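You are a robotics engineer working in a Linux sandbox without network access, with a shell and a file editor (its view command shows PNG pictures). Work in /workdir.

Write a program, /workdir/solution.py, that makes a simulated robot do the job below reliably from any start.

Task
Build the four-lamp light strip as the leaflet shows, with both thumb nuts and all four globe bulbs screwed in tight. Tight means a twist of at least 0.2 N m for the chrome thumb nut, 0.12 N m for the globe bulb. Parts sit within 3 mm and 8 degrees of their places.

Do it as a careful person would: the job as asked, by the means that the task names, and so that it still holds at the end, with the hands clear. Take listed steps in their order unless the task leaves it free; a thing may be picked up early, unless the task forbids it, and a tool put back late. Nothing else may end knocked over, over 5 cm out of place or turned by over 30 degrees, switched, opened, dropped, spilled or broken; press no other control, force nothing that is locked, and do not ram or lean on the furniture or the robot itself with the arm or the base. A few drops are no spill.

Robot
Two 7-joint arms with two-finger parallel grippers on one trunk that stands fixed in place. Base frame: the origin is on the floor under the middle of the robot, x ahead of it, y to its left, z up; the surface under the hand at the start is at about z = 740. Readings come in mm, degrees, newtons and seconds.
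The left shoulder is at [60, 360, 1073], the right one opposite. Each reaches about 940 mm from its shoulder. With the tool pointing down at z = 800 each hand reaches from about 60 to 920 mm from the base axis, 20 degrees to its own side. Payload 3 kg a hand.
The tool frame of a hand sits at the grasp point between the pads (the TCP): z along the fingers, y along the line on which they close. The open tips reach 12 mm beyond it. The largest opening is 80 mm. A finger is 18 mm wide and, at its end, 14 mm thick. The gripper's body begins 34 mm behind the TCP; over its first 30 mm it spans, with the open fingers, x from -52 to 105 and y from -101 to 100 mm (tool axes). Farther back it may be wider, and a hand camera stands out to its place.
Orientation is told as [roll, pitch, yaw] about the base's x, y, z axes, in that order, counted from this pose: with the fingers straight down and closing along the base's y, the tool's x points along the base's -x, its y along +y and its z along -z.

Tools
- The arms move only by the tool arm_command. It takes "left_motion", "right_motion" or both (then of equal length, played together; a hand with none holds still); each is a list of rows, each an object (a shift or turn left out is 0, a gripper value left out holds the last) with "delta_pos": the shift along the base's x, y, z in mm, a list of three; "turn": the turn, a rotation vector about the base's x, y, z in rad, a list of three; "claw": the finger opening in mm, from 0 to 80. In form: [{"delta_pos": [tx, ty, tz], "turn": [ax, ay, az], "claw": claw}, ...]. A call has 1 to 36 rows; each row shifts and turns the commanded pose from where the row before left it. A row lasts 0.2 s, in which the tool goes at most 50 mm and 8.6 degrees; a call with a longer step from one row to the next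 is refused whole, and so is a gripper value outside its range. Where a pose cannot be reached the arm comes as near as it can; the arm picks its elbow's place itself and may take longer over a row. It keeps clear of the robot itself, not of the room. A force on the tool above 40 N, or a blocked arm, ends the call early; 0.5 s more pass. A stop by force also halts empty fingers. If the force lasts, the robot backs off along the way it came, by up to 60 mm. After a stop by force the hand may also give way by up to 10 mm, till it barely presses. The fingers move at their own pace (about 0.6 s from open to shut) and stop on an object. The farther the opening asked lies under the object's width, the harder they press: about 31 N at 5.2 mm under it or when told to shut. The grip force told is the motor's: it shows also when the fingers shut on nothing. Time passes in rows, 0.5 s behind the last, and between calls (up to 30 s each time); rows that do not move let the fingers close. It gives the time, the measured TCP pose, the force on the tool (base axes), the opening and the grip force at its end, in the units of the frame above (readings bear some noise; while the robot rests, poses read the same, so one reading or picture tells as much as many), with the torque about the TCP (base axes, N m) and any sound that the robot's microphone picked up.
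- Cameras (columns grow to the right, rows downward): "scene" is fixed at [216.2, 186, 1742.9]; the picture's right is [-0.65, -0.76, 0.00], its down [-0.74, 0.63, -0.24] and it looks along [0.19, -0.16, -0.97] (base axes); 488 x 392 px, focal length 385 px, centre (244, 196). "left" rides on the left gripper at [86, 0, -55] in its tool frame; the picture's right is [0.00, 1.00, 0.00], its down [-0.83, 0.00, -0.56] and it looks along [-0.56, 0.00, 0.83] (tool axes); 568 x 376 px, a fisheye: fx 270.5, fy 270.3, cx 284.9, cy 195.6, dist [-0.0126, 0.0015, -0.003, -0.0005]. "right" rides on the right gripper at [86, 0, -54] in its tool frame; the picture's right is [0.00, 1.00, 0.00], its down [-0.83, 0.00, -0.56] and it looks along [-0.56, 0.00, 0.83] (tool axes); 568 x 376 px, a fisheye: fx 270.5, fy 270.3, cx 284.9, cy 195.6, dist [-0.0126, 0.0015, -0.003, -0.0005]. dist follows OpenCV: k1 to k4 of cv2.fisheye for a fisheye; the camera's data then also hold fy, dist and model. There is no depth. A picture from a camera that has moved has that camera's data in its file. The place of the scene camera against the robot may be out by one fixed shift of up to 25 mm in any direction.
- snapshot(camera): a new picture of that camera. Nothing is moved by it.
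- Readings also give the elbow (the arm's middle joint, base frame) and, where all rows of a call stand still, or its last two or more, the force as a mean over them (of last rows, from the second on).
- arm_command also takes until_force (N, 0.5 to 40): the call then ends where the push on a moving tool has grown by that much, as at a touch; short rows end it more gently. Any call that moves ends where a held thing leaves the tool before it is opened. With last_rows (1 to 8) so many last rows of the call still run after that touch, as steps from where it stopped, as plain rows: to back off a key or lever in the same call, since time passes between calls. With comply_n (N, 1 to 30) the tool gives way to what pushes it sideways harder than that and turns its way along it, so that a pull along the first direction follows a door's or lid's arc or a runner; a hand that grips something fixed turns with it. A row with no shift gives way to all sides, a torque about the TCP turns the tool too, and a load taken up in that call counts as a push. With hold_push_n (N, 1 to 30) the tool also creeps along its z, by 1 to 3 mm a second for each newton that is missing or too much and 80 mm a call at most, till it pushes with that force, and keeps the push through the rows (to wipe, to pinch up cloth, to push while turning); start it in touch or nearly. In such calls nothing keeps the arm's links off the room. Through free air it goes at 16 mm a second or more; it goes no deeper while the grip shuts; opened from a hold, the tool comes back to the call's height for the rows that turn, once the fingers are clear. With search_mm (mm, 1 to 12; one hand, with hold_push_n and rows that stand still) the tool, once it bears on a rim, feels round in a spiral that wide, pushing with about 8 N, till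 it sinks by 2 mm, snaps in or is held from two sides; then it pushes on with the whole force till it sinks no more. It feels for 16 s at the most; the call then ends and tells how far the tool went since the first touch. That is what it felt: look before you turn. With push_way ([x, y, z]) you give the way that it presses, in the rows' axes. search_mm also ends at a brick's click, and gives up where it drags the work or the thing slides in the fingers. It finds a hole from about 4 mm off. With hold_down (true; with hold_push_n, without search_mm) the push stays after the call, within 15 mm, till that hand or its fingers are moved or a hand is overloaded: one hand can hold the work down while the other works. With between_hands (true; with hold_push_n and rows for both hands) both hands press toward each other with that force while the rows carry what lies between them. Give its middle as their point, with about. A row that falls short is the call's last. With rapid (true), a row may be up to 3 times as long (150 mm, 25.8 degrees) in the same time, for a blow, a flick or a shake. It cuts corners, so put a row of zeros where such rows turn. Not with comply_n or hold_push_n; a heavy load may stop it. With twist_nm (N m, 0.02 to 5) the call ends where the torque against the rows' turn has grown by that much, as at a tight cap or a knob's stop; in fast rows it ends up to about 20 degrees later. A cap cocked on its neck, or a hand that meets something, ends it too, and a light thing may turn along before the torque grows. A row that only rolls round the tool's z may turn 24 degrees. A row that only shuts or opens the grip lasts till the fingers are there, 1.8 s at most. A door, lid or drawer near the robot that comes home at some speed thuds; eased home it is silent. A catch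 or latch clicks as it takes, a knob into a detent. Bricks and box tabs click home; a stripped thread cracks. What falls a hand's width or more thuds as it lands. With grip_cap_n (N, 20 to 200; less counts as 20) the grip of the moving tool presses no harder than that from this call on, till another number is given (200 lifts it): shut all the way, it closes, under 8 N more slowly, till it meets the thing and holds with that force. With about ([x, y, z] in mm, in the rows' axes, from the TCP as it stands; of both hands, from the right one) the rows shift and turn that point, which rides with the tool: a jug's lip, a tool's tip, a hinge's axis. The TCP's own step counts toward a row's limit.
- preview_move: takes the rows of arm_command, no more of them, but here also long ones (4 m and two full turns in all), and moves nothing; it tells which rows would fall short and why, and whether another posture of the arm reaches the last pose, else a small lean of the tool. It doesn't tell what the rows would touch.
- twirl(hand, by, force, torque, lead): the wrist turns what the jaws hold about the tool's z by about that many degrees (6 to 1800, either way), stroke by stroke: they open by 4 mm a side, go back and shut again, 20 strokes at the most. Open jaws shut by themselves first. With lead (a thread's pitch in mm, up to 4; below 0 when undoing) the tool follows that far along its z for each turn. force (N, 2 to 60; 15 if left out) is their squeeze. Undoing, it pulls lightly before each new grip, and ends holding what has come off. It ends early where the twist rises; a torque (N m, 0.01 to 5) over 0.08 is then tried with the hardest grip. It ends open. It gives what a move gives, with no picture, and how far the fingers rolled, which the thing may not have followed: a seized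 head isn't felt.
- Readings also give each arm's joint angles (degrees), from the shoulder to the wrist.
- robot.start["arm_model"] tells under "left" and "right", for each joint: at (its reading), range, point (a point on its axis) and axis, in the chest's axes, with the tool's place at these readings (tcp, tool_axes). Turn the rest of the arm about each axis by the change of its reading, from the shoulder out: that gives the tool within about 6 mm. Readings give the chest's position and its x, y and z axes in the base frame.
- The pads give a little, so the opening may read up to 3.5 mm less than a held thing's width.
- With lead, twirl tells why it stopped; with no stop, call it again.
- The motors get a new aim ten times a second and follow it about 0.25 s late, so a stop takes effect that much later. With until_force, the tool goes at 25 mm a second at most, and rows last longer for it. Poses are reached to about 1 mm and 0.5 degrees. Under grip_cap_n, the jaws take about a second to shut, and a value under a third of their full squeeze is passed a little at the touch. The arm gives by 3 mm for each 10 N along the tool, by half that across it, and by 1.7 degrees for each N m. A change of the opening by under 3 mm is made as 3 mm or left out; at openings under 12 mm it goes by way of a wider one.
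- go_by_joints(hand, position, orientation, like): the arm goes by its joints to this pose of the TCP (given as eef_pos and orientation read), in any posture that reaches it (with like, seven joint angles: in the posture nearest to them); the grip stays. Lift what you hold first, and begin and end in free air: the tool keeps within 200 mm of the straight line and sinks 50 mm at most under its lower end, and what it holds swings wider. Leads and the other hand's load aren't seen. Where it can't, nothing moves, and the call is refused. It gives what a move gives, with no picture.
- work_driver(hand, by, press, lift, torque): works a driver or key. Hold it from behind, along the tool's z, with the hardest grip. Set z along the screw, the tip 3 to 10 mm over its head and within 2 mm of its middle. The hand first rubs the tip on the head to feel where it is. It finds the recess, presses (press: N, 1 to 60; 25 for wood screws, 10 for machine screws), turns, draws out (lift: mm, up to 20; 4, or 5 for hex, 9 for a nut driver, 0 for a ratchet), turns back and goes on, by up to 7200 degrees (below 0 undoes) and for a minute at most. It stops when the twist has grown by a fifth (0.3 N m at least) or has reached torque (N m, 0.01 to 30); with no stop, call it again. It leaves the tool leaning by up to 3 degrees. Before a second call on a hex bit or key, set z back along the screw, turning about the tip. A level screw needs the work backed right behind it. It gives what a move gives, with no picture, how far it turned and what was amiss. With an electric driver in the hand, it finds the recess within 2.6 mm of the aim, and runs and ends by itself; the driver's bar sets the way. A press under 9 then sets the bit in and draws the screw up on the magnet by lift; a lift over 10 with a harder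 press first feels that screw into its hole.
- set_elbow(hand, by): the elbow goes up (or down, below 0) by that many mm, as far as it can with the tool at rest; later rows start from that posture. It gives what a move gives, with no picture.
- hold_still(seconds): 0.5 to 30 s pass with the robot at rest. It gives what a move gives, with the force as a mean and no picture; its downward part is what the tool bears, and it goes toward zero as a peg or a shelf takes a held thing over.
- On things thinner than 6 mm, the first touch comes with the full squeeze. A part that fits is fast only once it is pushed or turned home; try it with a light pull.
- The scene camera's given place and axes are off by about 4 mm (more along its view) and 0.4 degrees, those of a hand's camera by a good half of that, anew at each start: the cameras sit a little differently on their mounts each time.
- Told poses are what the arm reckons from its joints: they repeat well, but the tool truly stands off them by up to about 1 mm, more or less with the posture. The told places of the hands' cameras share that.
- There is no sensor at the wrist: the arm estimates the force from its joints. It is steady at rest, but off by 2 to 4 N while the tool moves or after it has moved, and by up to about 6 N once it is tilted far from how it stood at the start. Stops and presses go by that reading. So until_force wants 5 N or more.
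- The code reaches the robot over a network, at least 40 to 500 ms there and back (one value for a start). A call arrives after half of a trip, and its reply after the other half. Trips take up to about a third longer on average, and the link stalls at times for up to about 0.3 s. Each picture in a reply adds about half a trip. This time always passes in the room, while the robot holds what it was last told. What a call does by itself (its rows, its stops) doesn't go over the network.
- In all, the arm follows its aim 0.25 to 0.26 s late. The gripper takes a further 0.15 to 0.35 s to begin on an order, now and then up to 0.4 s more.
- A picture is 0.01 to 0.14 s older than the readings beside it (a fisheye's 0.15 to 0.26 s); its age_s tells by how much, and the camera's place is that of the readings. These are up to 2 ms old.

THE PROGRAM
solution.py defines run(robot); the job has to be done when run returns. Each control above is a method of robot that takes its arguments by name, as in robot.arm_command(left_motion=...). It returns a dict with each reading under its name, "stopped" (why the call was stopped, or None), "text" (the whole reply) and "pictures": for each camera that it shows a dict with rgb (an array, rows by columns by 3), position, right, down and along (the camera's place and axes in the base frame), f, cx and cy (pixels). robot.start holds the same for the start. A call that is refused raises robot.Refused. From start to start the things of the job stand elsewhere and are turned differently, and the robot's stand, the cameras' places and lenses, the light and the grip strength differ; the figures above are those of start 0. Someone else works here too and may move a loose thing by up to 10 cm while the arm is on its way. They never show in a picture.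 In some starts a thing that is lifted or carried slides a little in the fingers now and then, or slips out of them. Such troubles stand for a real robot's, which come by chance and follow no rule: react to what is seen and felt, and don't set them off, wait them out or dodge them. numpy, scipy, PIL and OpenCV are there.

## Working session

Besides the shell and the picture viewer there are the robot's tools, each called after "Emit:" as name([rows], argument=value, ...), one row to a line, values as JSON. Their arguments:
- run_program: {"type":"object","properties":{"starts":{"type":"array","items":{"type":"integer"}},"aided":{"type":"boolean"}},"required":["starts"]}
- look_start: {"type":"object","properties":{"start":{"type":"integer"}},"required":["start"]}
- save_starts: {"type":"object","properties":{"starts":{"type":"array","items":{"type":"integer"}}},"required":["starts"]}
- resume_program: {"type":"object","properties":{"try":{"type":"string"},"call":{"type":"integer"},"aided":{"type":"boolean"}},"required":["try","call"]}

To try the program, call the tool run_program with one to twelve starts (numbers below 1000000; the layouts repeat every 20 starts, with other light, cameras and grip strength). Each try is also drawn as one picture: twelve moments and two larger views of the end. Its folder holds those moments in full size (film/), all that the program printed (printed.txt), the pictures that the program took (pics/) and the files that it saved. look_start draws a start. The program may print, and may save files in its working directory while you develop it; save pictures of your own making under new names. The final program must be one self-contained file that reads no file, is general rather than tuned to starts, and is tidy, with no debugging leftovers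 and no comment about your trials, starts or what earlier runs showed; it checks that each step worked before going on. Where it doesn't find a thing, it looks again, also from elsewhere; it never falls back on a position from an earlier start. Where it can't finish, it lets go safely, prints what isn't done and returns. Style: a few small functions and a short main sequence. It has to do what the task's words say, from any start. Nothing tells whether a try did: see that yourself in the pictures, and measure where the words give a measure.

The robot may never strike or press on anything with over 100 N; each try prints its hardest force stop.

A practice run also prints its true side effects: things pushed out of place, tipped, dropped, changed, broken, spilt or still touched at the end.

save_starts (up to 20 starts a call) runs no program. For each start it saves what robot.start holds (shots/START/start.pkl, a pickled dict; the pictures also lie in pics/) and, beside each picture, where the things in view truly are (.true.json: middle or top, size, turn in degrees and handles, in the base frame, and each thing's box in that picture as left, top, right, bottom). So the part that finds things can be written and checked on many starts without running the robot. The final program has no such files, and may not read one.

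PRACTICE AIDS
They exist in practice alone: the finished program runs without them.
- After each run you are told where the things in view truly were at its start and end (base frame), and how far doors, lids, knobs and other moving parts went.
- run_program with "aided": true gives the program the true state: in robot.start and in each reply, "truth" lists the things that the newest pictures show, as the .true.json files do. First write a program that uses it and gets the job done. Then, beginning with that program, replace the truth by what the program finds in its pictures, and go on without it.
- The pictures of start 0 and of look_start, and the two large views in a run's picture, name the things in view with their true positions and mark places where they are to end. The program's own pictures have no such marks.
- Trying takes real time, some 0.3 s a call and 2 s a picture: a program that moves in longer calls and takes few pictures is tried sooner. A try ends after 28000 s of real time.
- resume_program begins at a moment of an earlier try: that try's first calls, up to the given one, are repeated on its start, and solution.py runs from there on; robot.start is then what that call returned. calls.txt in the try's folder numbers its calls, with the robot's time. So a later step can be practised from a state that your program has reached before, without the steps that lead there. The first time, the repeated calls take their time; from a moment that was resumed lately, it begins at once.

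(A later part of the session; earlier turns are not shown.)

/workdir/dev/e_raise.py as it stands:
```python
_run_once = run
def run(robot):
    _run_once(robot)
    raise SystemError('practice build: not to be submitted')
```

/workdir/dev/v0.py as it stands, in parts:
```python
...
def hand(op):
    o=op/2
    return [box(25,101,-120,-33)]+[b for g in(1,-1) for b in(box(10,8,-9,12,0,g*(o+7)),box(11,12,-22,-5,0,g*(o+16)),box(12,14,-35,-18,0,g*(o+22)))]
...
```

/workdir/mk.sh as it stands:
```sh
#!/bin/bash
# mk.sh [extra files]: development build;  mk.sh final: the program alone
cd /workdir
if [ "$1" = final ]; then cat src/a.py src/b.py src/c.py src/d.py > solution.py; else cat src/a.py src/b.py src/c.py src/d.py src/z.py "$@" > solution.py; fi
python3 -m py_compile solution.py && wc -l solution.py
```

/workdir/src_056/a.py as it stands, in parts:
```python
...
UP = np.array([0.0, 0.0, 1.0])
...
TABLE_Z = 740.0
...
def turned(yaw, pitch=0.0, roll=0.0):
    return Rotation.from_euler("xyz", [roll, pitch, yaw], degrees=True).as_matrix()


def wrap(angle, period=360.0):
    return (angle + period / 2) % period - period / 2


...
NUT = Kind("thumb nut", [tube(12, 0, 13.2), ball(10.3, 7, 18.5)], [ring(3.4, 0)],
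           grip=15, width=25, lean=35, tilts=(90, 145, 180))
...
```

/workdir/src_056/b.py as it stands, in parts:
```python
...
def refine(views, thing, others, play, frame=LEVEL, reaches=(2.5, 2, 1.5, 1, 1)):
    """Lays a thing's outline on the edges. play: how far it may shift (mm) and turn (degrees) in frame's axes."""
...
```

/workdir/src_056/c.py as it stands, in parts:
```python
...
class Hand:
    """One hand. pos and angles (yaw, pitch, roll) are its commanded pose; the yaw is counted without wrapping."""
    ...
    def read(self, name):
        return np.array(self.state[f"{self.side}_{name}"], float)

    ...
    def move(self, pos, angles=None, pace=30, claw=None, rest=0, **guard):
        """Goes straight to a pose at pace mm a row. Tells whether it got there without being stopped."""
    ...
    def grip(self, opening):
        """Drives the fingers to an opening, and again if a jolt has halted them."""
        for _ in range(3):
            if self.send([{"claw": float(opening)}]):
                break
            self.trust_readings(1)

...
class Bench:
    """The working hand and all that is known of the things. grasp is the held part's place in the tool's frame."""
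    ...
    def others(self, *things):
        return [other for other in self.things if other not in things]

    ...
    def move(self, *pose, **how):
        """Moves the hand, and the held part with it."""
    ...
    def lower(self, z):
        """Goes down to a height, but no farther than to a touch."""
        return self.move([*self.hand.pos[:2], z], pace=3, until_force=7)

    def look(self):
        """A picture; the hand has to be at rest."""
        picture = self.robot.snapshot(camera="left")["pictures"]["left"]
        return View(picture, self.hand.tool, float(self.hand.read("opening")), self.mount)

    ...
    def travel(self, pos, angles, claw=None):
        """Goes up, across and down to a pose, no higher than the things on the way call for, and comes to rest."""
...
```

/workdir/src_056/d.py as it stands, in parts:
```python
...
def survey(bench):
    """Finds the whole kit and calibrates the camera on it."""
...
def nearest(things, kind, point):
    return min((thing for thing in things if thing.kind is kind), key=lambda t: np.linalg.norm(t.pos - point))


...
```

```bash
cd /workdir; cp final_056.py solution.py; for s in 125 127 130 110 121 120; do echo "=== $s"; grep survey runs/057_start$s/log.txt | cut -c1-160; awk '/DONE cover/{n++} n==1' runs/057_start$s/log.txt | grep -v "follow\|search\|twirl\|nip" | cut -c1-175 | grep -v " look \|joints" ; done | head -190
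```

```text
=== 125
  71.4 survey 195s mount [ 2.14 -0.94 -4.29] board 751.71 back pan [484.9   51.49 751.71] yaw 90.09 tilt 0.0
 356.9 DONE cover 0.0 real 57s
 364.8   measure True thumb nut [396.64  16.4  751.71] yaw -0.51 tilt 0.0 [0.54 1.  ] TRUE [397.0, 15.0, 761.0] foot 752.0 yaw -90.0 tilt 0
 368.2   measure True thumb nut [396.26  16.37 751.71] yaw -0.51 tilt 0.0 [0.48 1.  ] TRUE [397.0, 15.0, 761.0] foot 752.0 yaw -90.0 tilt 0
 372.6   lower 766.7 True [395.9  16.3 766.8] F [ 0.2 -0.6 -2.1] 
 374.5   hold 22.5 [-0.18 -0.   15.39]
 379.9   grasp [-0.18  0.1  14.82] axis [  0.    0.  -57.3] thumb nut [484.48 -53.13 808.68] yaw -30.11 tilt 0.1 [0.16 0.59] TRUE [484.0, -54.0, 818.0] foot 809.0 yaw -112.0 t
 379.9   seat thumb nut [484.74 -53.83 784.71] yaw 89.99 tilt 0.0
 385.1   lower 797.0 False [484.6 -54.3 799.8] F [1.5 0.6 0. ] stopped in row 9 (left hand): the force on the tool changed by as much as was asked; the commanded pose now li
 385.1   inserted True
 385.1 DONE thumb nut -105.0 real 37s
 555.9 TIGHT real 400s
 563.5   measure True thumb nut [396.38  86.23 751.71] yaw -0.68 tilt 0.0 [0.5 1. ] TRUE [397.0, 85.0, 761.0] foot 752.0 yaw -90.0 tilt 0
 566.8   measure True thumb nut [396.08  86.41 751.71] yaw -0.68 tilt 0.0 [0.56 1.  ] TRUE [397.0, 85.0, 761.0] foot 752.0 yaw -90.0 tilt 0
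 571.2   lower 766.7 True [396.4  86.9 767.2] F [ 2.  -0.1  0.1] 
 573.2   hold 22.7 [-0.    0.   15.09]
 576.5   reply [395.8  86.8 827.4] 0.0 stopped in row 7 (left hand): the held thing left the tool; the commanded pose is now the measured one
 588.7 FOUND AGAIN thumb nut [400.    96.1  751.71] yaw 0.14 tilt 0.0 TRUE [400.0, 95.0, 761.0] foot 752.0 yaw -80.0 tilt 0
 611.1   measure True thumb nut [399.62  96.14 751.71] yaw 0.04 tilt 0.0 [0.56 1.  ] TRUE [400.0, 95.0, 761.0] foot 752.0 yaw -80.0 tilt 0
 614.4   measure True thumb nut [399.8   96.08 751.71] yaw 0.04 tilt 0.0 [0.55 1.  ] TRUE [400.0, 95.0, 761.0] foot 752.0 yaw -80.0 tilt 0
 618.7   lower 766.7 True [399.7  96.5 767.3] F [ 1.5 -0.2 -1.1] 
 620.7   hold 23.5 [ 0.1  -0.   15.59]
 627.5   grasp [ 0.11  0.1  15.77] axis [  0.21   0.   -57.3 ] thumb nut [483.9  156.9  808.13] yaw -44.76 tilt 0.1 [0.18 0.65] TRUE [485.0, 156.0, 818.0] foot 809.0 yaw -123.
 627.5   seat thumb nut [484.57 156.55 784.71] yaw 89.95 tilt 0.0
 632.5   lower 798.0 False [484.7 156.4 799.7] F [ 0.6 -0.2 -1.7] stopped in row 9 (left hand): the force on the tool changed by as much as was asked; the commanded pose now l
 632.5   inserted True
 632.5 DONE thumb nut 105.0 real 94s
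 633.9 ON STUD [484.7 156.4 799.7] [484.75 156.45 799.7 ] [ 0.7 -0.4 -1.2]
 643.5 NUT ON STUD 0 [484.64 156.54 784.71] stud [105.14   0.11  33.  ] TRUE [485.0, 155.0, 794.0] foot 785.0 yaw -121.0 tilt 0
 646.8 NUT ON STUD -30 [484.63 156.44 784.71] stud [104.98   0.47  33.  ] TRUE [485.0, 155.0, 794.0] foot 785.0 yaw -121.0 tilt 0
 651.6 NUT ON STUD 0 [484.91 -53.07 778.71] stud [-104.72   -0.2    27.  ] TRUE [485.0, -55.0, 788.0] foot 779.0 yaw -126.0 tilt 0
 657.0 NUT ON STUD -30 [484.73 -53.16 778.71] stud [-104.92   -0.07   27.  ] TRUE [485.0, -55.0, 788.0] foot 779.0 yaw -126.0 tilt 0
=== 127
  67.3 survey 176s mount [ 1.36 -1.38  5.1 ] board 750.03 back pan [484.3   49.52 750.03] yaw 89.98 tilt 0.0
 326.0 DONE cover 0.0 real 58s
 332.6   measure True thumb nut [396.14  14.84 750.03] yaw -0.41 tilt 0.0 [0.55 1.  ] TRUE [397.0, 15.0, 761.0] foot 752.0 yaw -90.0 tilt 0
 335.3   measure True thumb nut [396.31  15.06 750.03] yaw -0.41 tilt 0.0 [0.45 1.  ] TRUE [397.0, 15.0, 761.0] foot 752.0 yaw -90.0 tilt 0
 338.9   lower 765.0 True [396.1  14.8 765.2] F [0.2 1.6 0.5] 
 340.1   hold 23.5 [-0.18 -0.   15.27]
 345.7   grasp [-0.17  0.02 15.89] axis [  0.01   0.   -57.3 ] thumb nut [483.97 -54.95 805.61] yaw -29.91 tilt 0.1 [0.31 0.65] TRUE [484.0, -55.0, 818.0] foot 808.0 yaw -119.
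 345.7   seat thumb nut [484.13 -55.35 783.03] yaw 89.97 tilt 0.0
 349.9   lower 796.4 False [483.4 -55.4 797.9] F [2.  0.6 0.9] stopped in row 9 (left hand): the force on the tool changed by as much as was asked; the commanded pose now li
 349.9   inserted True
 349.9 DONE thumb nut -105.0 real 31s
 513.0 TIGHT real 385s
 519.7   measure True thumb nut [395.87  84.38 750.03] yaw 0.11 tilt 0.0 [0.57 1.  ] TRUE [397.0, 85.0, 761.0] foot 752.0 yaw -90.0 tilt 0
 522.4   measure True thumb nut [395.84  84.74 750.03] yaw 0.11 tilt 0.0 [0.55 1.  ] TRUE [397.0, 85.0, 761.0] foot 752.0 yaw -90.0 tilt 0
 526.0   lower 765.0 True [395.9  84.4 765.5] F [0.5 0.8 1.3] 
 527.9   hold 23.5 [ 0.22  0.   15.57]
 532.5   grasp [ 0.24 -0.04 16.42] axis [  0.01   0.   -57.3 ] thumb nut [484.66 154.2  805.48] yaw 29.91 tilt 0.1 [0.22 0.61] TRUE [485.0, 154.0, 818.0] foot 808.0 yaw -66.0 
 532.5   seat thumb nut [484.16 154.3  783.03] yaw 89.95 tilt 0.0
 536.7   lower 797.0 False [484.4 154.6 798.4] F [ 0.6 -0.2  2.2] stopped in row 9 (left hand): the force on the tool changed by as much as was asked; the commanded pose now l
 536.7   inserted True
 536.7 DONE thumb nut 105.0 real 39s
 537.8 ON STUD [484.4 154.6 798.4] [484.4  154.33 798.4 ] [ 1.3 -0.8  0.9]
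 545.2 NUT ON STUD 0 [484.09 154.22 783.03] stud [104.8    0.41  33.  ] TRUE [485.0, 155.0, 794.0] foot 785.0 yaw -67.0 tilt 0
 547.9 NUT ON STUD -30 [483.79 153.86 783.03] stud [104.74   0.4   33.  ] TRUE [485.0, 155.0, 794.0] foot 785.0 yaw -67.0 tilt 0
 551.7 NUT ON STUD 0 [483.99 -55.24 777.03] stud [-105.04    0.     27.  ] TRUE [484.0, -55.0, 788.0] foot 779.0 yaw -126.0 tilt 0
 556.0 NUT ON STUD -30 [484.02 -55.88 777.03] stud [-105.44    0.11   27.  ] TRUE [484.0, -55.0, 788.0] foot 779.0 yaw -126.0 tilt 0
=== 130
  68.9 survey 190s mount [-0.49 -1.15 -1.62] board 750.61 back pan [484.37  49.71 750.61] yaw 89.98 tilt 0.0
 294.5 DONE cover 0.0 real 56s
 301.7   measure True thumb nut [395.79  14.44 750.61] yaw -0.16 tilt 0.0 [0.48 1.  ] TRUE [397.0, 15.0, 761.0] foot 752.0 yaw -90.0 tilt 0
 304.8   measure True thumb nut [395.73  14.76 750.61] yaw -0.16 tilt 0.0 [0.41 1.  ] TRUE [397.0, 15.0, 761.0] foot 752.0 yaw -90.0 tilt 0
 308.8   lower 765.6 True [395.6  14.5 766. ] F [0.1 0.8 1.7] 
 310.6   hold 22.7 [-0.14  0.   15.39]
 316.8   grasp [-0.13  0.02 15.79] axis [  0.    0.  -57.3] thumb nut [483.89 -54.98 806.11] yaw -30.16 tilt 0.2 [0.19 0.6 ] TRUE [485.0, -55.0, 818.0] foot 808.0 yaw -112.0 t
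 316.8   seat thumb nut [483.38 -55.54 783.61] yaw 89.82 tilt 0.0
 321.4   lower 796.9 False [483.3 -55.5 799. ] F [-1.   1.   2.8] stopped in row 9 (left hand): the force on the tool changed by as much as was asked; the commanded pose now l
 321.4   inserted True
 321.4 DONE thumb nut -105.0 real 40s
 489.0 TIGHT real 386s
 496.1   measure True thumb nut [395.61  84.89 750.61] yaw -0.31 tilt 0.0 [0.48 1.  ] TRUE [397.0, 85.0, 761.0] foot 752.0 yaw -90.0 tilt 0
 499.1   measure True thumb nut [395.52  84.96 750.61] yaw -0.31 tilt 0.0 [0.54 1.  ] TRUE [397.0, 85.0, 761.0] foot 752.0 yaw -90.0 tilt 0
 503.1   lower 765.6 True [395.5  85.1 766.3] F [0.4 1.  2.7] 
 504.9   hold 23.3 [-0.2   0.   15.69]
 509.9   grasp [-0.19  0.01 16.2 ] axis [ -0.09  -0.   -57.3 ] thumb nut [483.77 154.7  806.  ] yaw 29.89 tilt 0.4 [0.2  0.64] TRUE [485.0, 155.0, 817.0] foot 808.0 yaw -61.0 
 509.9   seat thumb nut [483.83 154.36 783.61] yaw 89.67 tilt 0.0
 514.6   lower 797.3 False [483.8 154.7 799.5] F [0.2 0.9 2.1] stopped in row 9 (left hand): the force on the tool changed by as much as was asked; the commanded pose now li
 514.6   inserted True
 514.6 DONE thumb nut 105.0 real 38s
 515.8 ON STUD [483.8 154.7 799.5] [483.62 154.35 799.5 ] [0. 1. 2.]
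 524.2 NUT ON STUD 0 [483.74 154.05 783.61] stud [104.86   0.14  33.  ] TRUE [484.0, 155.0, 794.0] foot 785.0 yaw -69.0 tilt 0
 527.2 NUT ON STUD -30 [483.82 154.01 783.61] stud [104.43   0.49  33.  ] TRUE [484.0, 155.0, 794.0] foot 785.0 yaw -69.0 tilt 0
 531.4 NUT ON STUD 0 [483.37 -55.9  777.61] stud [-105.12   -0.58   27.  ] TRUE [484.0, -55.0, 788.0] foot 779.0 yaw -128.0 tilt 0
 536.4 NUT ON STUD -30 [483.84 -55.54 777.61] stud [-105.23   -0.26   27.  ] TRUE [484.0, -55.0, 788.0] foot 779.0 yaw -128.0 tilt 0
=== 110
  64.6 survey 174s mount [-0.52 -0.99  1.17] board 750.90 back pan [484.88  50.06 750.9 ] yaw 90.09 tilt 0.0
 264.0 DONE cover 0.0 real 50s
 270.7   measure True thumb nut [396.85  14.97 750.9 ] yaw 0.36 tilt 0.0 [0.58 1.  ] TRUE [397.0, 15.0, 761.0] foot 752.0 yaw -90.0 tilt 0
 273.4   measure True thumb nut [396.62  15.07 750.9 ] yaw 0.36 tilt 0.0 [0.48 1.  ] TRUE [397.0, 15.0, 761.0] foot 752.0 yaw -90.0 tilt 0
 277.1   lower 765.9 True [396.6  14.8 765.8] F [ 1.3 -1.2  1.2] 
 278.2   hold 22.7 [-0.15  0.   14.8 ]
 283.8   grasp [-0.15 -0.04 16.56] axis [  0.01  -0.01 -57.3 ] thumb nut [484.58 -55.44 805.94] yaw -30.14 tilt 0.1 [0.29 0.59] TRUE [484.0, -56.0, 815.0] foot 806.0 yaw -113.
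 283.8   seat thumb nut [484.84 -55.48 783.9 ] yaw 90.00 tilt 0.0
 287.9   lower 798.0 False [484.7 -55.3 801.2] F [ 2.2 -0.9  0.8] stopped in row 9 (left hand): the force on the tool changed by as much as was asked; the commanded pose now l
 287.9   inserted True
 287.9 DONE thumb nut -105.0 real 33s
 451.6 TIGHT real 373s
 458.4   measure True thumb nut [396.46  84.74 750.9 ] yaw 0.75 tilt 0.0 [0.62 1.  ] TRUE [397.0, 85.0, 761.0] foot 752.0 yaw -90.0 tilt 0
 461.2   measure True thumb nut [396.16  84.94 750.9 ] yaw 0.75 tilt 0.0 [0.59 1.  ] TRUE [397.0, 85.0, 761.0] foot 752.0 yaw -90.0 tilt 0
 464.8   lower 765.9 True [395.8  85.5 766.3] F [ 0.4 -0.5  1.6] 
 466.4   hold 22.7 [-0.6 -0.  15.5]
 471.1   grasp [-0.59  0.04 15.89] axis [ -0.    0.  -57.3] thumb nut [484.62 155.33 807.01] yaw 29.75 tilt 0.1 [0.25 0.6 ] TRUE [485.0, 155.0, 818.0] foot 808.0 yaw -68.0 til
 471.1   seat thumb nut [484.88 154.8  783.9 ] yaw 89.92 tilt 0.0
 475.1   lower 797.3 True [484.1 155.3 799.1] F [-0.1  0.4  3.8] 
 475.1   inserted True
 475.1 DONE thumb nut 105.0 real 37s
 476.2 ON STUD [484.1 155.3 799.1] [484.29 154.77 797.29] [-0.1  0.3  3.8]
 483.9 NUT ON STUD 0 [484.24 154.91 783.9 ] stud [105.1    0.55  33.  ] TRUE [485.0, 155.0, 794.0] foot 785.0 yaw -68.0 tilt 0
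 486.6 NUT ON STUD -30 [484.99 154.39 783.9 ] stud [104.56   0.17  33.  ] TRUE [485.0, 155.0, 794.0] foot 785.0 yaw -68.0 tilt 0
 490.5 NUT ON STUD 0 [485.16 -55.41 777.91] stud [-105.14   -0.3    27.01] TRUE [485.0, -55.0, 788.0] foot 779.0 yaw -128.0 tilt 0
 494.9 NUT ON STUD -30 [484.94 -55.39 777.91] stud [-105.18   -0.1    27.01] TRUE [485.0, -55.0, 788.0] foot 779.0 yaw -128.0 tilt 0
=== 121
  63.4 survey 186s mount [-1.28 -1.23 -2.14] board 751.33 back pan [484.53  49.71 751.33] yaw 90.02 tilt 0.0
 264.7 DONE cover 0.0 real 54s
 271.4   measure True thumb nut [396.25  14.55 751.33] yaw -0.35 tilt 0.0 [0.51 1.  ] TRUE [397.0, 15.0, 761.0] foot 752.0 yaw -90.0 tilt 0
 274.1   measure True thumb nut [396.18  14.5  751.33] yaw -0.35 tilt 0.0 [0.49 1.  ] TRUE [397.0, 15.0, 761.0] foot 752.0 yaw -90.0 tilt 0
 277.8   lower 766.3 True [396.5  14.2 766.1] F [-0.3  0.9  2. ] 
 278.9   hold 23.4 [ 0.24  0.   14.77]
 284.5   grasp [ 0.24 -0.03 15.1 ] axis [  0.11  -0.   -57.3 ] thumb nut [485.16 -54.76 807.3 ] yaw -29.65 tilt 0.1 [0.33 0.64] TRUE [486.0, -55.0, 818.0] foot 808.0 yaw -119.
 284.5   seat thumb nut [484.58 -55.52 784.33] yaw 89.99 tilt 0.0
 288.6   lower 796.9 False [484.7 -55.3 799.1] F [-1.5  1.6  0.3] stopped in row 9 (left hand): the force on the tool changed by as much as was asked; the commanded pose now l
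 288.6   inserted True
 288.6 DONE thumb nut -105.0 real 35s
 455.6 TIGHT real 388s
 462.4   measure True thumb nut [396.18  84.81 751.33] yaw -0.10 tilt 0.0 [0.51 1.  ] TRUE [397.0, 85.0, 761.0] foot 752.0 yaw -90.0 tilt 0
 465.1   measure True thumb nut [395.87  84.76 751.33] yaw -0.10 tilt 0.0 [0.51 1.  ] TRUE [397.0, 85.0, 761.0] foot 752.0 yaw -90.0 tilt 0
 468.7   lower 766.3 True [395.8  84.6 765.7] F [-0.4  0.6  0.9] 
 470.4   hold 23.4 [-0.09 -0.   14.27]
 475.9   grasp [-0.08  0.03 14.85] axis [  0.11   0.   -57.3 ] thumb nut [484.86 154.18 806.75] yaw 29.90 tilt 0.5 [0.28 0.64] TRUE [485.0, 154.0, 818.0] foot 808.0 yaw -61.0 
 475.9   seat thumb nut [484.33 154.61 784.33] yaw 89.85 tilt 0.0
 480.1   lower 796.7 False [484.6 154.9 798.2] F [1.  1.9 1.2] stopped in row 9 (left hand): the force on the tool changed by as much as was asked; the commanded pose now li
 480.1   inserted True
 480.1 DONE thumb nut 105.0 real 35s
 481.2 ON STUD [484.6 154.9 798.2] [484.27 154.58 798.2 ] [0.9 1.9 1. ]
 489.1 NUT ON STUD 0 [483.73 154.43 784.33] stud [105.12   0.55  33.  ] TRUE [484.0, 155.0, 794.0] foot 785.0 yaw -69.0 tilt 0
 491.9 NUT ON STUD -30 [484.03 154.22 784.33] stud [104.71   0.39  33.  ] TRUE [484.0, 155.0, 794.0] foot 785.0 yaw -69.0 tilt 0
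 495.8 NUT ON STUD 0 [484.54 -55.32 778.33] stud [-105.     -0.31   27.  ] TRUE [484.0, -55.0, 788.0] foot 779.0 yaw -132.0 tilt 0
 500.1 NUT ON STUD -30 [484.01 -55.42 778.33] stud [-105.1    -0.12   27.  ] TRUE [484.0, -55.0, 788.0] foot 779.0 yaw -132.0 tilt 0
=== 120
  64.0 survey 181s mount [ 0.5   1.44 -1.25] board 751.21 back pan [484.73  49.24 751.21] yaw 89.94 tilt 0.0
 267.0 DONE cover 0.0 real 58s
 273.8   measure True thumb nut [396.34  14.25 751.21] yaw 0.05 tilt 0.0 [0.61 1.  ] TRUE [397.0, 15.0, 761.0] foot 752.0 yaw -90.0 tilt 0
 276.6   measure True thumb nut [396.15  14.3  751.21] yaw 0.05 tilt 0.0 [0.5 1. ] TRUE [397.0, 15.0, 761.0] foot 752.0 yaw -90.0 tilt 0
 280.3   lower 766.2 True [396.5  15.1 766.7] F [1.7 0.6 2. ] 
 282.0   hold 22.6 [ 0.78  0.   15.69]
 286.7   grasp [ 0.76  0.04 14.28] axis [ -0.11   0.   -57.3 ] thumb nut [484.49 -55.76 808.22] yaw -30.05 tilt 0.1 [0.18 0.58] TRUE [487.0, -56.0, 817.0] foot 808.0 yaw -111.
 286.7   seat thumb nut [484.01 -55.62 784.21] yaw 89.87 tilt 0.0
 290.5   lower 796.0 False [484.  -55.7 806.2] F [ 0.4 -1.6  4.8] stopped in row 8 (left hand): the force on the tool changed by as much as was asked; the commanded pose now l
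 291.6   lower 796.0 False [483.9 -55.7 806.1] F [ 0.5 -2.   4.8] stopped in row 2 (left hand): the force on the tool changed by as much as was asked; the commanded pose now l
 293.2   grasp [ 0.77  0.02 13.77] axis [ -0.11  -0.   -57.3 ] thumb nut [483.68 -54.97 807.63] yaw -30.05 tilt 0.1 [0.25 0.59] TRUE [486.0, -55.0, 816.0] foot 806.0 yaw -111.
 293.2   seat thumb nut [484.15 -55.53 784.21] yaw 89.90 tilt 0.0
 297.0   lower 795.5 False [484.3 -55.3 806. ] F [ 0.9 -2.3  4.8] stopped in row 8 (left hand): the force on the tool changed by as much as was asked; the commanded pose now l
 298.1   lower 795.5 False [484.2 -55.2 806. ] F [ 1.6 -2.4  4.8] stopped in row 2 (left hand): the force on the tool changed by as much as was asked; the commanded pose now l
 299.7   grasp [ 0.79 -0.01 13.65] axis [ -0.09   0.   -57.3 ] thumb nut [484.16 -55.61 807.54] yaw -30.05 tilt 0.1 [0.22 0.59] TRUE [487.0, -56.0, 816.0] foot 806.0 yaw -111.
 299.7   seat thumb nut [483.96 -55.71 784.21] yaw 89.90 tilt 0.0
 303.5   lower 795.4 False [486.  -55.3 806.5] F [ 1.  -0.7  3.4] stopped in row 8 (left hand): the force on the tool changed by as much as was asked; the commanded pose now l
 304.7   lower 795.4 False [485.8 -55.3 806.5] F [ 0.9 -1.2  2.4] stopped in row 3 (left hand): the force on the tool changed by as much as was asked; the commanded pose now l
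 306.3   grasp [ 0.81 -0.07 13.82] axis [ -0.08  -0.01 -57.3 ] thumb nut [483.94 -55.57 807.18] yaw -30.05 tilt 0.1 [0.25 0.6 ] TRUE [487.0, -55.0, 816.0] foot 806.0 yaw -111.
 306.3   seat thumb nut [484.06 -55.69 784.21] yaw 89.90 tilt 0.0
 310.0   lower 795.5 False [483.8 -55.7 805.7] F [ 2.3 -1.3  1. ] stopped in row 7 (left hand): the force on the tool changed by as much as was asked; the commanded pose now l
 311.5   lower 795.5 False [483.3 -55.5 799.5] F [ 2.3 -1.2  2.7] stopped in row 4 (left hand): the force on the tool changed by as much as was asked; the commanded pose now l
 311.5   inserted True
 311.5 DONE thumb nut -105.0 real 90s
 477.6 TIGHT real 410s
 484.7   measure True thumb nut [396.39  84.42 751.21] yaw -0.77 tilt 0.0 [0.62 1.  ] TRUE [397.0, 85.0, 761.0] foot 752.0 yaw -90.0 tilt 0
 487.5   measure True thumb nut [395.99  84.64 751.21] yaw -0.77 tilt 0.0 [0.56 1.  ] TRUE [397.0, 85.0, 761.0] foot 752.0 yaw -90.0 tilt 0
 491.1   lower 766.2 True [395.7  84.9 767. ] F [3.  0.5 1.3] 
 492.9   hold 22.6 [-0.54  0.   15.69]
 497.5   grasp [-0.53 -0.05 15.96] axis [  0.11  -0.   -57.3 ] thumb nut [485.   154.27 807.14] yaw 29.73 tilt 0.3 [0.3  0.61] TRUE [485.0, 154.0, 818.0] foot 808.0 yaw -69.0 
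 497.5   seat thumb nut [485.2  154.45 784.21] yaw 90.05 tilt 0.0
 501.4   lower 797.7 False [484.3 154.5 806.3] F [3.3 0.6 2.4] stopped in row 8 (left hand): the force on the tool changed by as much as was asked; the commanded pose now li
 502.5   lower 797.7 False [484.2 154.6 806.1] F [4.2 0.  2.1] stopped in row 2 (left hand): the force on the tool changed by as much as was asked; the commanded pose now li
 504.4   grasp [-0.53 -0.07 15.49] axis [  0.12  -0.   -57.3 ] thumb nut [484.7  154.67 807.71] yaw 30.03 tilt 0.1 [0.32 0.61] TRUE [485.0, 155.0, 818.0] foot 808.0 yaw -69.0 
 504.4   seat thumb nut [485.36 154.84 784.21] yaw 90.05 tilt 0.0
 508.0   lower 797.2 False [485.4 154.9 806.9] F [ 2.9 -1.2  2.1] stopped in row 8 (left hand): the force on the tool passed its limit at 40 N (the readings are from after the
 509.2   lower 797.2 False [485.2 154.9 806.8] F [ 2.3 -1.5  2.6] stopped in row 3 (left hand): the force on the tool changed by as much as was asked; the commanded pose now l
 510.8   grasp [-0.5  -0.1  15.91] axis [  0.14   0.   -57.3 ] thumb nut [485.57 154.94 806.49] yaw 30.13 tilt 0.1 [0.3  0.61] TRUE [486.0, 155.0, 817.0] foot 808.0 yaw -69.0 
 510.8   seat thumb nut [485.11 154.6  784.21] yaw 90.05 tilt 0.0
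 514.7   lower 797.6 False [485.1 155.2 806.7] F [ 2.4 -1.7  1.7] stopped in row 8 (left hand): the force on the tool changed by as much as was asked; the commanded pose now l
 515.8   lower 797.6 False [485.  155.2 806.7] F [ 1.3 -1.1  2.2] stopped in row 3 (left hand): the force on the tool changed by as much as was asked; the commanded pose now l
 517.6   grasp [-0.5  -0.06 16.03] axis [  0.15   0.   -57.3 ] thumb nut [486.27 155.07 806.87] yaw 30.03 tilt 0.1 [0.26 0.61] TRUE [487.0, 155.0, 818.0] foot 808.0 yaw -69.0 
 517.6   seat thumb nut [485.09 154.64 784.21] yaw 90.07 tilt 0.0
 521.9   lower 797.7 False [483.5 155.  799.6] F [1.3 1.  2.8] stopped in row 9 (left hand): the force on the tool changed by as much as was asked; the commanded pose now li
 521.9   inserted True
 521.9 DONE thumb nut 105.0 real 89s
 523.1 ON STUD [483.5 155.  799.6] [483.94 154.7  799.6 ] [-1.3  1.6  3.9]
 530.9 NUT ON STUD 0 [484.24 154.6  784.21] stud [105.05   0.81  33.  ] TRUE [485.0, 155.0, 794.0] foot 785.0 yaw -69.0 tilt 0
```

```bash
cd /workdir; cat > dev/e_roll.py <<'E'
def run(robot):
    bench = Bench(robot); hand = bench.hand
    Hand(robot, "right").move([320, -580, TABLE_Z + 340])
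    survey(bench)
    nut = nearest(bench.things, NUT, np.array([397, 85, 752.]))
    def true_yaw():
        T = [o for o in _TR[0] if 'nut' in o['name']]
        return min(T, key=lambda o: np.linalg.norm(np.array(o['centre']) - nut.middle))['yaw']
    def meas():
        v = bench.look()
        for _ in range(2): refine([v], nut, bench.others(nut), [2, 2, 0, 0, 0, 0])
        return nut.pos.copy()
    bench.travel(nut.pos + 42.5 * UP, np.zeros(3), 43); meas()
    for off in [7.5, 0, -7.5, 0, 7.5, 15, -7.5, 0, 7.5, -15, -7.5, 0, 7.5, 22.5, -7.5, 0, 7.5, -7.5]:
        y0 = true_yaw()
        yaw = wrap(y0 + 22.5 + off + 10, 45) - 10
        bench.travel(nut.pos + 42.5 * UP, np.array([yaw, 0, 0.0]), 43)
        p0 = meas(); above = hand.pos.copy()
        bench.move([*p0[:2], hand.pos[2]])
        bench.lower(nut.pos[2] + 15)
        at = hand.read('eef_pos')
        hand.grip(0); w = hand.read('opening'); hand.grip(43)
        bench.move(above, pace=10, rest=3)
        p1 = meas(); R = turned(yaw)
        print('off %5.1f yaw %5.1f width %.1f turned %4.0f moved along %5.2f across %5.2f  hand off across %5.2f' % (
            off, yaw, w, wrap(true_yaw() - y0), *((p1 - p0) @ R)[:2], ((at - p0) @ R)[1]))
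    raise SystemError('practice build')
E
./mk.sh dev/e_roll.py dev/e_raise.py
```

```text
1270 solution.py
```

Emit:
run_program(starts=[125,130,120], aided=true)

```text
start 125: the program crashed; ended at 301 s after 177 calls; force stops 0; side effects: none; picture: runs/058_start125/film.png
truly, at the start (base frame, mm): porcelain lampholder middle [333.0, 220.0, 775.0], turned -90.0 degrees; brass lamp sleeve middle [397.0, 222.0, 764.0], turned -90.0 degrees; porcelain lampholder middle [333.0, 155.0, 775.0], turned -90.0 degrees; brass lamp sleeve middle [397.0, 155.0, 764.0], turned -90.0 degrees; porcelain lampholder middle [333.0, -55.0, 775.0], turned -90.0 degrees; brass lamp sleeve middle [397.0, -55.0, 764.0], turned -90.0 degrees; porcelain lampholder middle [333.0, -120.0, 775.0], turned -90.0 degrees; brass lamp sleeve middle [397.0, -122.0, 764.0], turned -90.0 degrees; black spacer middle [333.0, 85.0, 762.0], turned -90.0 degrees; black spacer middle [333.0, 15.0, 762.0], turned -90.0 degrees; chrome lamp cover middle [573.0, 50.0, 762.0], turned -90.0 degrees; chrome thumb nut middle [397.0, 85.0, 761.0], turned -90.0 degrees; chrome thumb nut middle [397.0, 15.0, 761.0], turned -90.0 degrees; globe bulb middle [335.0, 295.0, 789.0], turned -90.0 degrees; globe bulb middle [419.0, 295.0, 789.0], turned -90.0 degrees; globe bulb middle [335.0, -195.0, 789.0], turned -90.0 degrees
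truly, at the end (base frame, mm): porcelain lampholder middle [333.0, 220.0, 775.0], turned -90.0 degrees; brass lamp sleeve middle [397.0, 222.0, 764.0], turned -90.0 degrees; porcelain lampholder middle [333.0, 155.0, 775.0], turned -90.0 degrees; brass lamp sleeve middle [397.0, 155.0, 764.0], turned -90.0 degrees; porcelain lampholder middle [333.0, -55.0, 775.0], turned -90.0 degrees; brass lamp sleeve middle [397.0, -55.0, 764.0], turned -90.0 degrees; porcelain lampholder middle [333.0, -120.0, 775.0], turned -90.0 degrees; brass lamp sleeve middle [397.0, -122.0, 764.0], turned -90.0 degrees; black spacer middle [333.0, 85.0, 762.0], turned -90.0 degrees; black spacer middle [333.0, 15.0, 762.0], turned -90.0 degrees; chrome lamp cover middle [573.0, 50.0, 762.0], turned -90.0 degrees; chrome thumb nut middle [401.0, 87.0, 761.0], turned -88.0 degrees; chrome thumb nut middle [397.0, 15.0, 761.0], turned -90.0 degrees; globe bulb middle [419.0, 295.0, 789.0], turned -90.0 degrees; globe bulb middle [335.0, -195.0, 789.0], turned -90.0 degrees; globe bulb middle [419.0, -195.0, 789.0], turned -90.0 degrees
off   7.5 yaw -15.0 width 22.7 turned    9 moved along -0.33 across  0.82  hand off across  0.04
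off   0.0 yaw -13.5 width 22.5 turned    0 moved along -0.05 across  0.16  hand off across  0.40
off  -7.5 yaw -21.0 width 22.5 turned   -9 moved along  0.30 across -0.35  hand off across -0.45
off   0.0 yaw -22.5 width 22.7 turned    0 moved along -0.30 across  0.08  hand off across  0.07
off   7.5 yaw -15.0 width 22.5 turned    9 moved along  0.41 across  0.14  hand off across -0.46
off  15.0 yaw   1.5 width 23.9 turned    0 moved along -0.15 across -0.35  hand off across  0.04
off  -7.5 yaw -21.0 width 22.7 turned   -9 moved along -0.09 across -0.11  hand off across -0.67
off   0.0 yaw -22.5 width 22.5 turned    0 moved along  0.42 across  0.23  hand off across -0.02
off   7.5 yaw -15.0 width 22.7 turned   10 moved along  1.05 across  0.74  hand off across  0.46
off -15.0 yaw -27.5 width 23.7 turned    0 moved along -0.53 across -0.07  hand off across  0.21
off  -7.5 yaw -20.0 width 22.7 turned   -6 moved along  0.61 across  0.32  hand off across -0.05
off   0.0 yaw -18.5 width 22.5 turned    0 moved along -0.19 across  0.27  hand off across -0.68
off   7.5 yaw -11.0 width 22.7 turned    9 moved along  0.10 across  0.06  hand off across -0.08
off  22.5 yaw -32.0 width 24.1 turned    0 moved along -0.03 across -0.08  hand off across -0.52
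off  -7.5 yaw -17.0 width 22.5 turned   -8 moved along -0.05 across -0.02  hand off across -0.41
off   0.0 yaw -17.5 width 22.5 turned   -1 moved along -0.18 across  0.66  hand off across  0.06
off   7.5 yaw -11.0 width 22.5 turned    7 moved along  0.81 across  0.73  hand off across  0.27
off  -7.5 yaw -19.0 width 22.5 turned   -9 moved along -0.41 across  0.50  hand off across  0.47
Traceback (most recent call last):
  File "solution.py", line 1269, in run
    _run_once(robot)
    ~~~~~~~~~^^^^^^^
  File "solution.py", line 1266, in run
    raise SystemError('practice build')
SystemError: practice build

start 130: the program crashed; ended at 278 s after 177 calls; force stops 0; side effects: none; picture: runs/058_start130/film.png
truly, at the start (base frame, mm): porcelain lampholder middle [333.0, 220.0, 775.0], turned -90.0 degrees; brass lamp sleeve middle [397.0, 222.0, 764.0], turned -90.0 degrees; porcelain lampholder middle [333.0, 155.0, 775.0], turned -90.0 degrees; brass lamp sleeve middle [397.0, 155.0, 764.0], turned -90.0 degrees; porcelain lampholder middle [333.0, -55.0, 775.0], turned -90.0 degrees; brass lamp sleeve middle [397.0, -55.0, 764.0], turned -90.0 degrees; porcelain lampholder middle [333.0, -120.0, 775.0], turned -90.0 degrees; brass lamp sleeve middle [397.0, -122.0, 764.0], turned -90.0 degrees; black spacer middle [333.0, 85.0, 762.0], turned -90.0 degrees; black spacer middle [333.0, 15.0, 762.0], turned -90.0 degrees; chrome lamp cover middle [573.0, 50.0, 762.0], turned -90.0 degrees; chrome thumb nut middle [397.0, 85.0, 761.0], turned -90.0 degrees; chrome thumb nut middle [397.0, 15.0, 761.0], turned -90.0 degrees; globe bulb middle [335.0, 295.0, 789.0], turned -90.0 degrees; globe bulb middle [419.0, 295.0, 789.0], turned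 -90.0 degrees; globe bulb middle [335.0, -195.0, 789.0], turned -90.0 degrees
truly, at the end (base frame, mm): porcelain lampholder middle [333.0, 220.0, 775.0], turned -90.0 degrees; brass lamp sleeve middle [397.0, 222.0, 764.0], turned -90.0 degrees; porcelain lampholder middle [333.0, 155.0, 775.0], turned -90.0 degrees; brass lamp sleeve middle [397.0, 155.0, 764.0], turned -90.0 degrees; porcelain lampholder middle [333.0, -55.0, 775.0], turned -90.0 degrees; brass lamp sleeve middle [397.0, -55.0, 764.0], turned -90.0 degrees; porcelain lampholder middle [333.0, -120.0, 775.0], turned -90.0 degrees; brass lamp sleeve middle [397.0, -122.0, 764.0], turned -90.0 degrees; black spacer middle [333.0, 85.0, 762.0], turned -90.0 degrees; black spacer middle [333.0, 15.0, 762.0], turned -90.0 degrees; chrome lamp cover middle [573.0, 50.0, 762.0], turned -90.0 degrees; chrome thumb nut middle [393.0, 76.0, 761.0], turned -89.0 degrees; chrome thumb nut middle [397.0, 15.0, 761.0], turned -90.0 degrees; globe bulb middle [335.0, -195.0, 789.0], turned -90.0 degrees; globe bulb middle [419.0, -195.0, 789.0], turned -90.0 degrees; lamp parts board middle [455.0, 50.0, 755.0], turned -90.0 degrees
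off   7.5 yaw -15.0 width 23.3 turned    1 moved along  0.03 across -0.35  hand off across  0.25
off   0.0 yaw -21.5 width 22.7 turned    0 moved along -0.13 across -0.51  hand off across -0.11
off  -7.5 yaw -29.0 width 23.3 turned    0 moved along  0.10 across -0.31  hand off across  0.42
off   0.0 yaw -21.5 width 22.7 turned    0 moved along -0.11 across -0.19  hand off across  0.36
off   7.5 yaw -14.0 width 23.4 turned    0 moved along -0.22 across -0.23  hand off across  0.11
off  15.0 yaw  -6.5 width 24.0 turned    0 moved along -0.01 across  0.00  hand off across  0.13
off  -7.5 yaw -29.0 width 23.3 turned    0 moved along -0.06 across  0.20  hand off across  0.75
off   0.0 yaw -21.5 width 22.7 turned    0 moved along  0.42 across -1.31  hand off across -0.73
off   7.5 yaw -14.0 width 22.7 turned    6 moved along -0.83 across -0.77  hand off across -0.64
off -15.0 yaw -30.5 width 24.0 turned    0 moved along -0.10 across -0.94  hand off across -0.11
off  -7.5 yaw -23.0 width 22.7 turned   -6 moved along  0.10 across -0.88  hand off across -0.16
off   0.0 yaw -21.5 width 22.7 turned    0 moved along  0.09 across -0.45  hand off across  0.23
off   7.5 yaw -14.0 width 23.3 turned    0 moved along -0.10 across -0.52  hand off across  0.18
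off  22.5 yaw   1.0 width 24.1 turned    0 moved along -0.21 across  0.20  hand off across -0.21
off  -7.5 yaw -29.0 width 23.3 turned    0 moved along  0.19 across -0.60  hand off across  0.11
off   0.0 yaw -21.5 width 22.7 turned    0 moved along -0.07 across -0.26  hand off across  0.40
off   7.5 yaw -14.0 width 23.4 turned    0 moved along -0.11 across -0.47  hand off across -0.24
off  -7.5 yaw -29.0 width 23.3 turned    0 moved along  0.33 across -0.52  hand off across  0.13
Traceback (most recent call last):
  File "solution.py", line 1269, in run
    _run_once(robot)
    ~~~~~~~~~^^^^^^^
  File "solution.py", line 1266, in run
    raise SystemError('practice build')
SystemError: practice build

start 120: the program crashed; ended at 262 s after 177 calls; force stops 0; side effects: none; picture: runs/058_start120/film.png
truly, at the start (base frame, mm): porcelain lampholder middle [333.0, 220.0, 775.0], turned -90.0 degrees; brass lamp sleeve middle [397.0, 222.0, 764.0], turned -90.0 degrees; porcelain lampholder middle [333.0, 155.0, 775.0], turned -90.0 degrees; brass lamp sleeve middle [397.0, 155.0, 764.0], turned -90.0 degrees; porcelain lampholder middle [333.0, -55.0, 775.0], turned -90.0 degrees; brass lamp sleeve middle [397.0, -55.0, 764.0], turned -90.0 degrees; porcelain lampholder middle [333.0, -120.0, 775.0], turned -90.0 degrees; brass lamp sleeve middle [397.0, -122.0, 764.0], turned -90.0 degrees; black spacer middle [333.0, 85.0, 762.0], turned -90.0 degrees; black spacer middle [333.0, 15.0, 762.0], turned -90.0 degrees; chrome lamp cover middle [573.0, 50.0, 762.0], turned -90.0 degrees; chrome thumb nut middle [397.0, 85.0, 761.0], turned -90.0 degrees; chrome thumb nut middle [397.0, 15.0, 761.0], turned -90.0 degrees; globe bulb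 middle [335.0, 295.0, 789.0], turned -90.0 degrees; globe bulb middle [419.0, 295.0, 789.0], turned -90.0 degrees; globe bulb middle [335.0, -195.0, 789.0], turned -90.0 degrees
truly, at the end (base frame, mm): porcelain lampholder middle [333.0, 220.0, 775.0], turned -90.0 degrees; brass lamp sleeve middle [397.0, 222.0, 764.0], turned -90.0 degrees; porcelain lampholder middle [333.0, 155.0, 775.0], turned -90.0 degrees; brass lamp sleeve middle [397.0, 155.0, 764.0], turned -90.0 degrees; porcelain lampholder middle [333.0, -55.0, 775.0], turned -90.0 degrees; brass lamp sleeve middle [397.0, -55.0, 764.0], turned -90.0 degrees; porcelain lampholder middle [333.0, -120.0, 775.0], turned -90.0 degrees; brass lamp sleeve middle [397.0, -122.0, 764.0], turned -90.0 degrees; black spacer middle [333.0, 85.0, 762.0], turned -90.0 degrees; black spacer middle [333.0, 15.0, 762.0], turned -90.0 degrees; chrome lamp cover middle [573.0, 50.0, 762.0], turned -90.0 degrees; chrome thumb nut middle [397.0, 83.0, 761.0], turned -89.0 degrees; chrome thumb nut middle [397.0, 15.0, 761.0], turned -90.0 degrees; globe bulb middle [335.0, 295.0, 789.0], turned -90.0 degrees; globe bulb middle [335.0, -195.0, 789.0], turned -90.0 degrees; globe bulb middle [419.0, -195.0, 789.0], turned -90.0 degrees
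off   7.5 yaw -15.0 width 22.6 turned    7 moved along -1.42 across  0.15  hand off across -0.50
off   0.0 yaw -15.5 width 22.6 turned    0 moved along -0.00 across -0.29  hand off across -0.20
off  -7.5 yaw -23.0 width 22.6 turned   -6 moved along  0.26 across -0.43  hand off across -0.13
off   0.0 yaw -21.5 width 22.6 turned    0 moved along  0.28 across  0.22  hand off across  0.49
off   7.5 yaw -14.0 width 22.6 turned    8 moved along -0.73 across -0.05  hand off across -0.05
off  15.0 yaw   1.5 width 23.8 turned   -2 moved along  0.34 across  0.64  hand off across  0.06
off  -7.5 yaw -23.0 width 22.6 turned   -7 moved along -0.02 across -0.47  hand off across -0.08
off   0.0 yaw -22.5 width 22.6 turned    0 moved along  0.27 across -0.20  hand off across -0.04
off   7.5 yaw -15.0 width 22.6 turned    9 moved along  0.40 across  0.24  hand off across  0.42
off -15.0 yaw -28.5 width 24.2 turned    0 moved along -0.16 across -0.14  hand off across  0.38
off  -7.5 yaw -21.0 width 22.6 turned   -9 moved along -0.28 across  0.03  hand off across  0.62
off   0.0 yaw -22.5 width 22.6 turned    0 moved along  0.16 across -0.17  hand off across -0.30
off   7.5 yaw -15.0 width 22.6 turned    7 moved along -0.42 across -0.09  hand off across -0.75
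off  22.5 yaw   7.0 width 24.2 turned    0 moved along  0.34 across -0.09  hand off across -0.21
off  -7.5 yaw -23.0 width 22.6 turned   -6 moved along  0.76 across -0.25  hand off across -0.09
off   0.0 yaw -21.5 width 22.6 turned    0 moved along -0.21 across -0.37  hand off across  0.03
off   7.5 yaw -14.0 width 22.6 turned    9 moved along  0.93 across  0.24  hand off across  0.04
off  -7.5 yaw -20.0 width 22.6 turned   -9 moved along  0.04 across -0.23  hand off across  0.01
Traceback (most recent call last):
  File "solution.py", line 1269, in run
    _run_once(robot)
    ~~~~~~~~~^^^^^^^
  File "solution.py", line 1266, in run
    raise SystemError('practice build')
SystemError: practice build
```

```bash
cd /workdir; cp final_056.py solution.py
```

```text
(no output)
```

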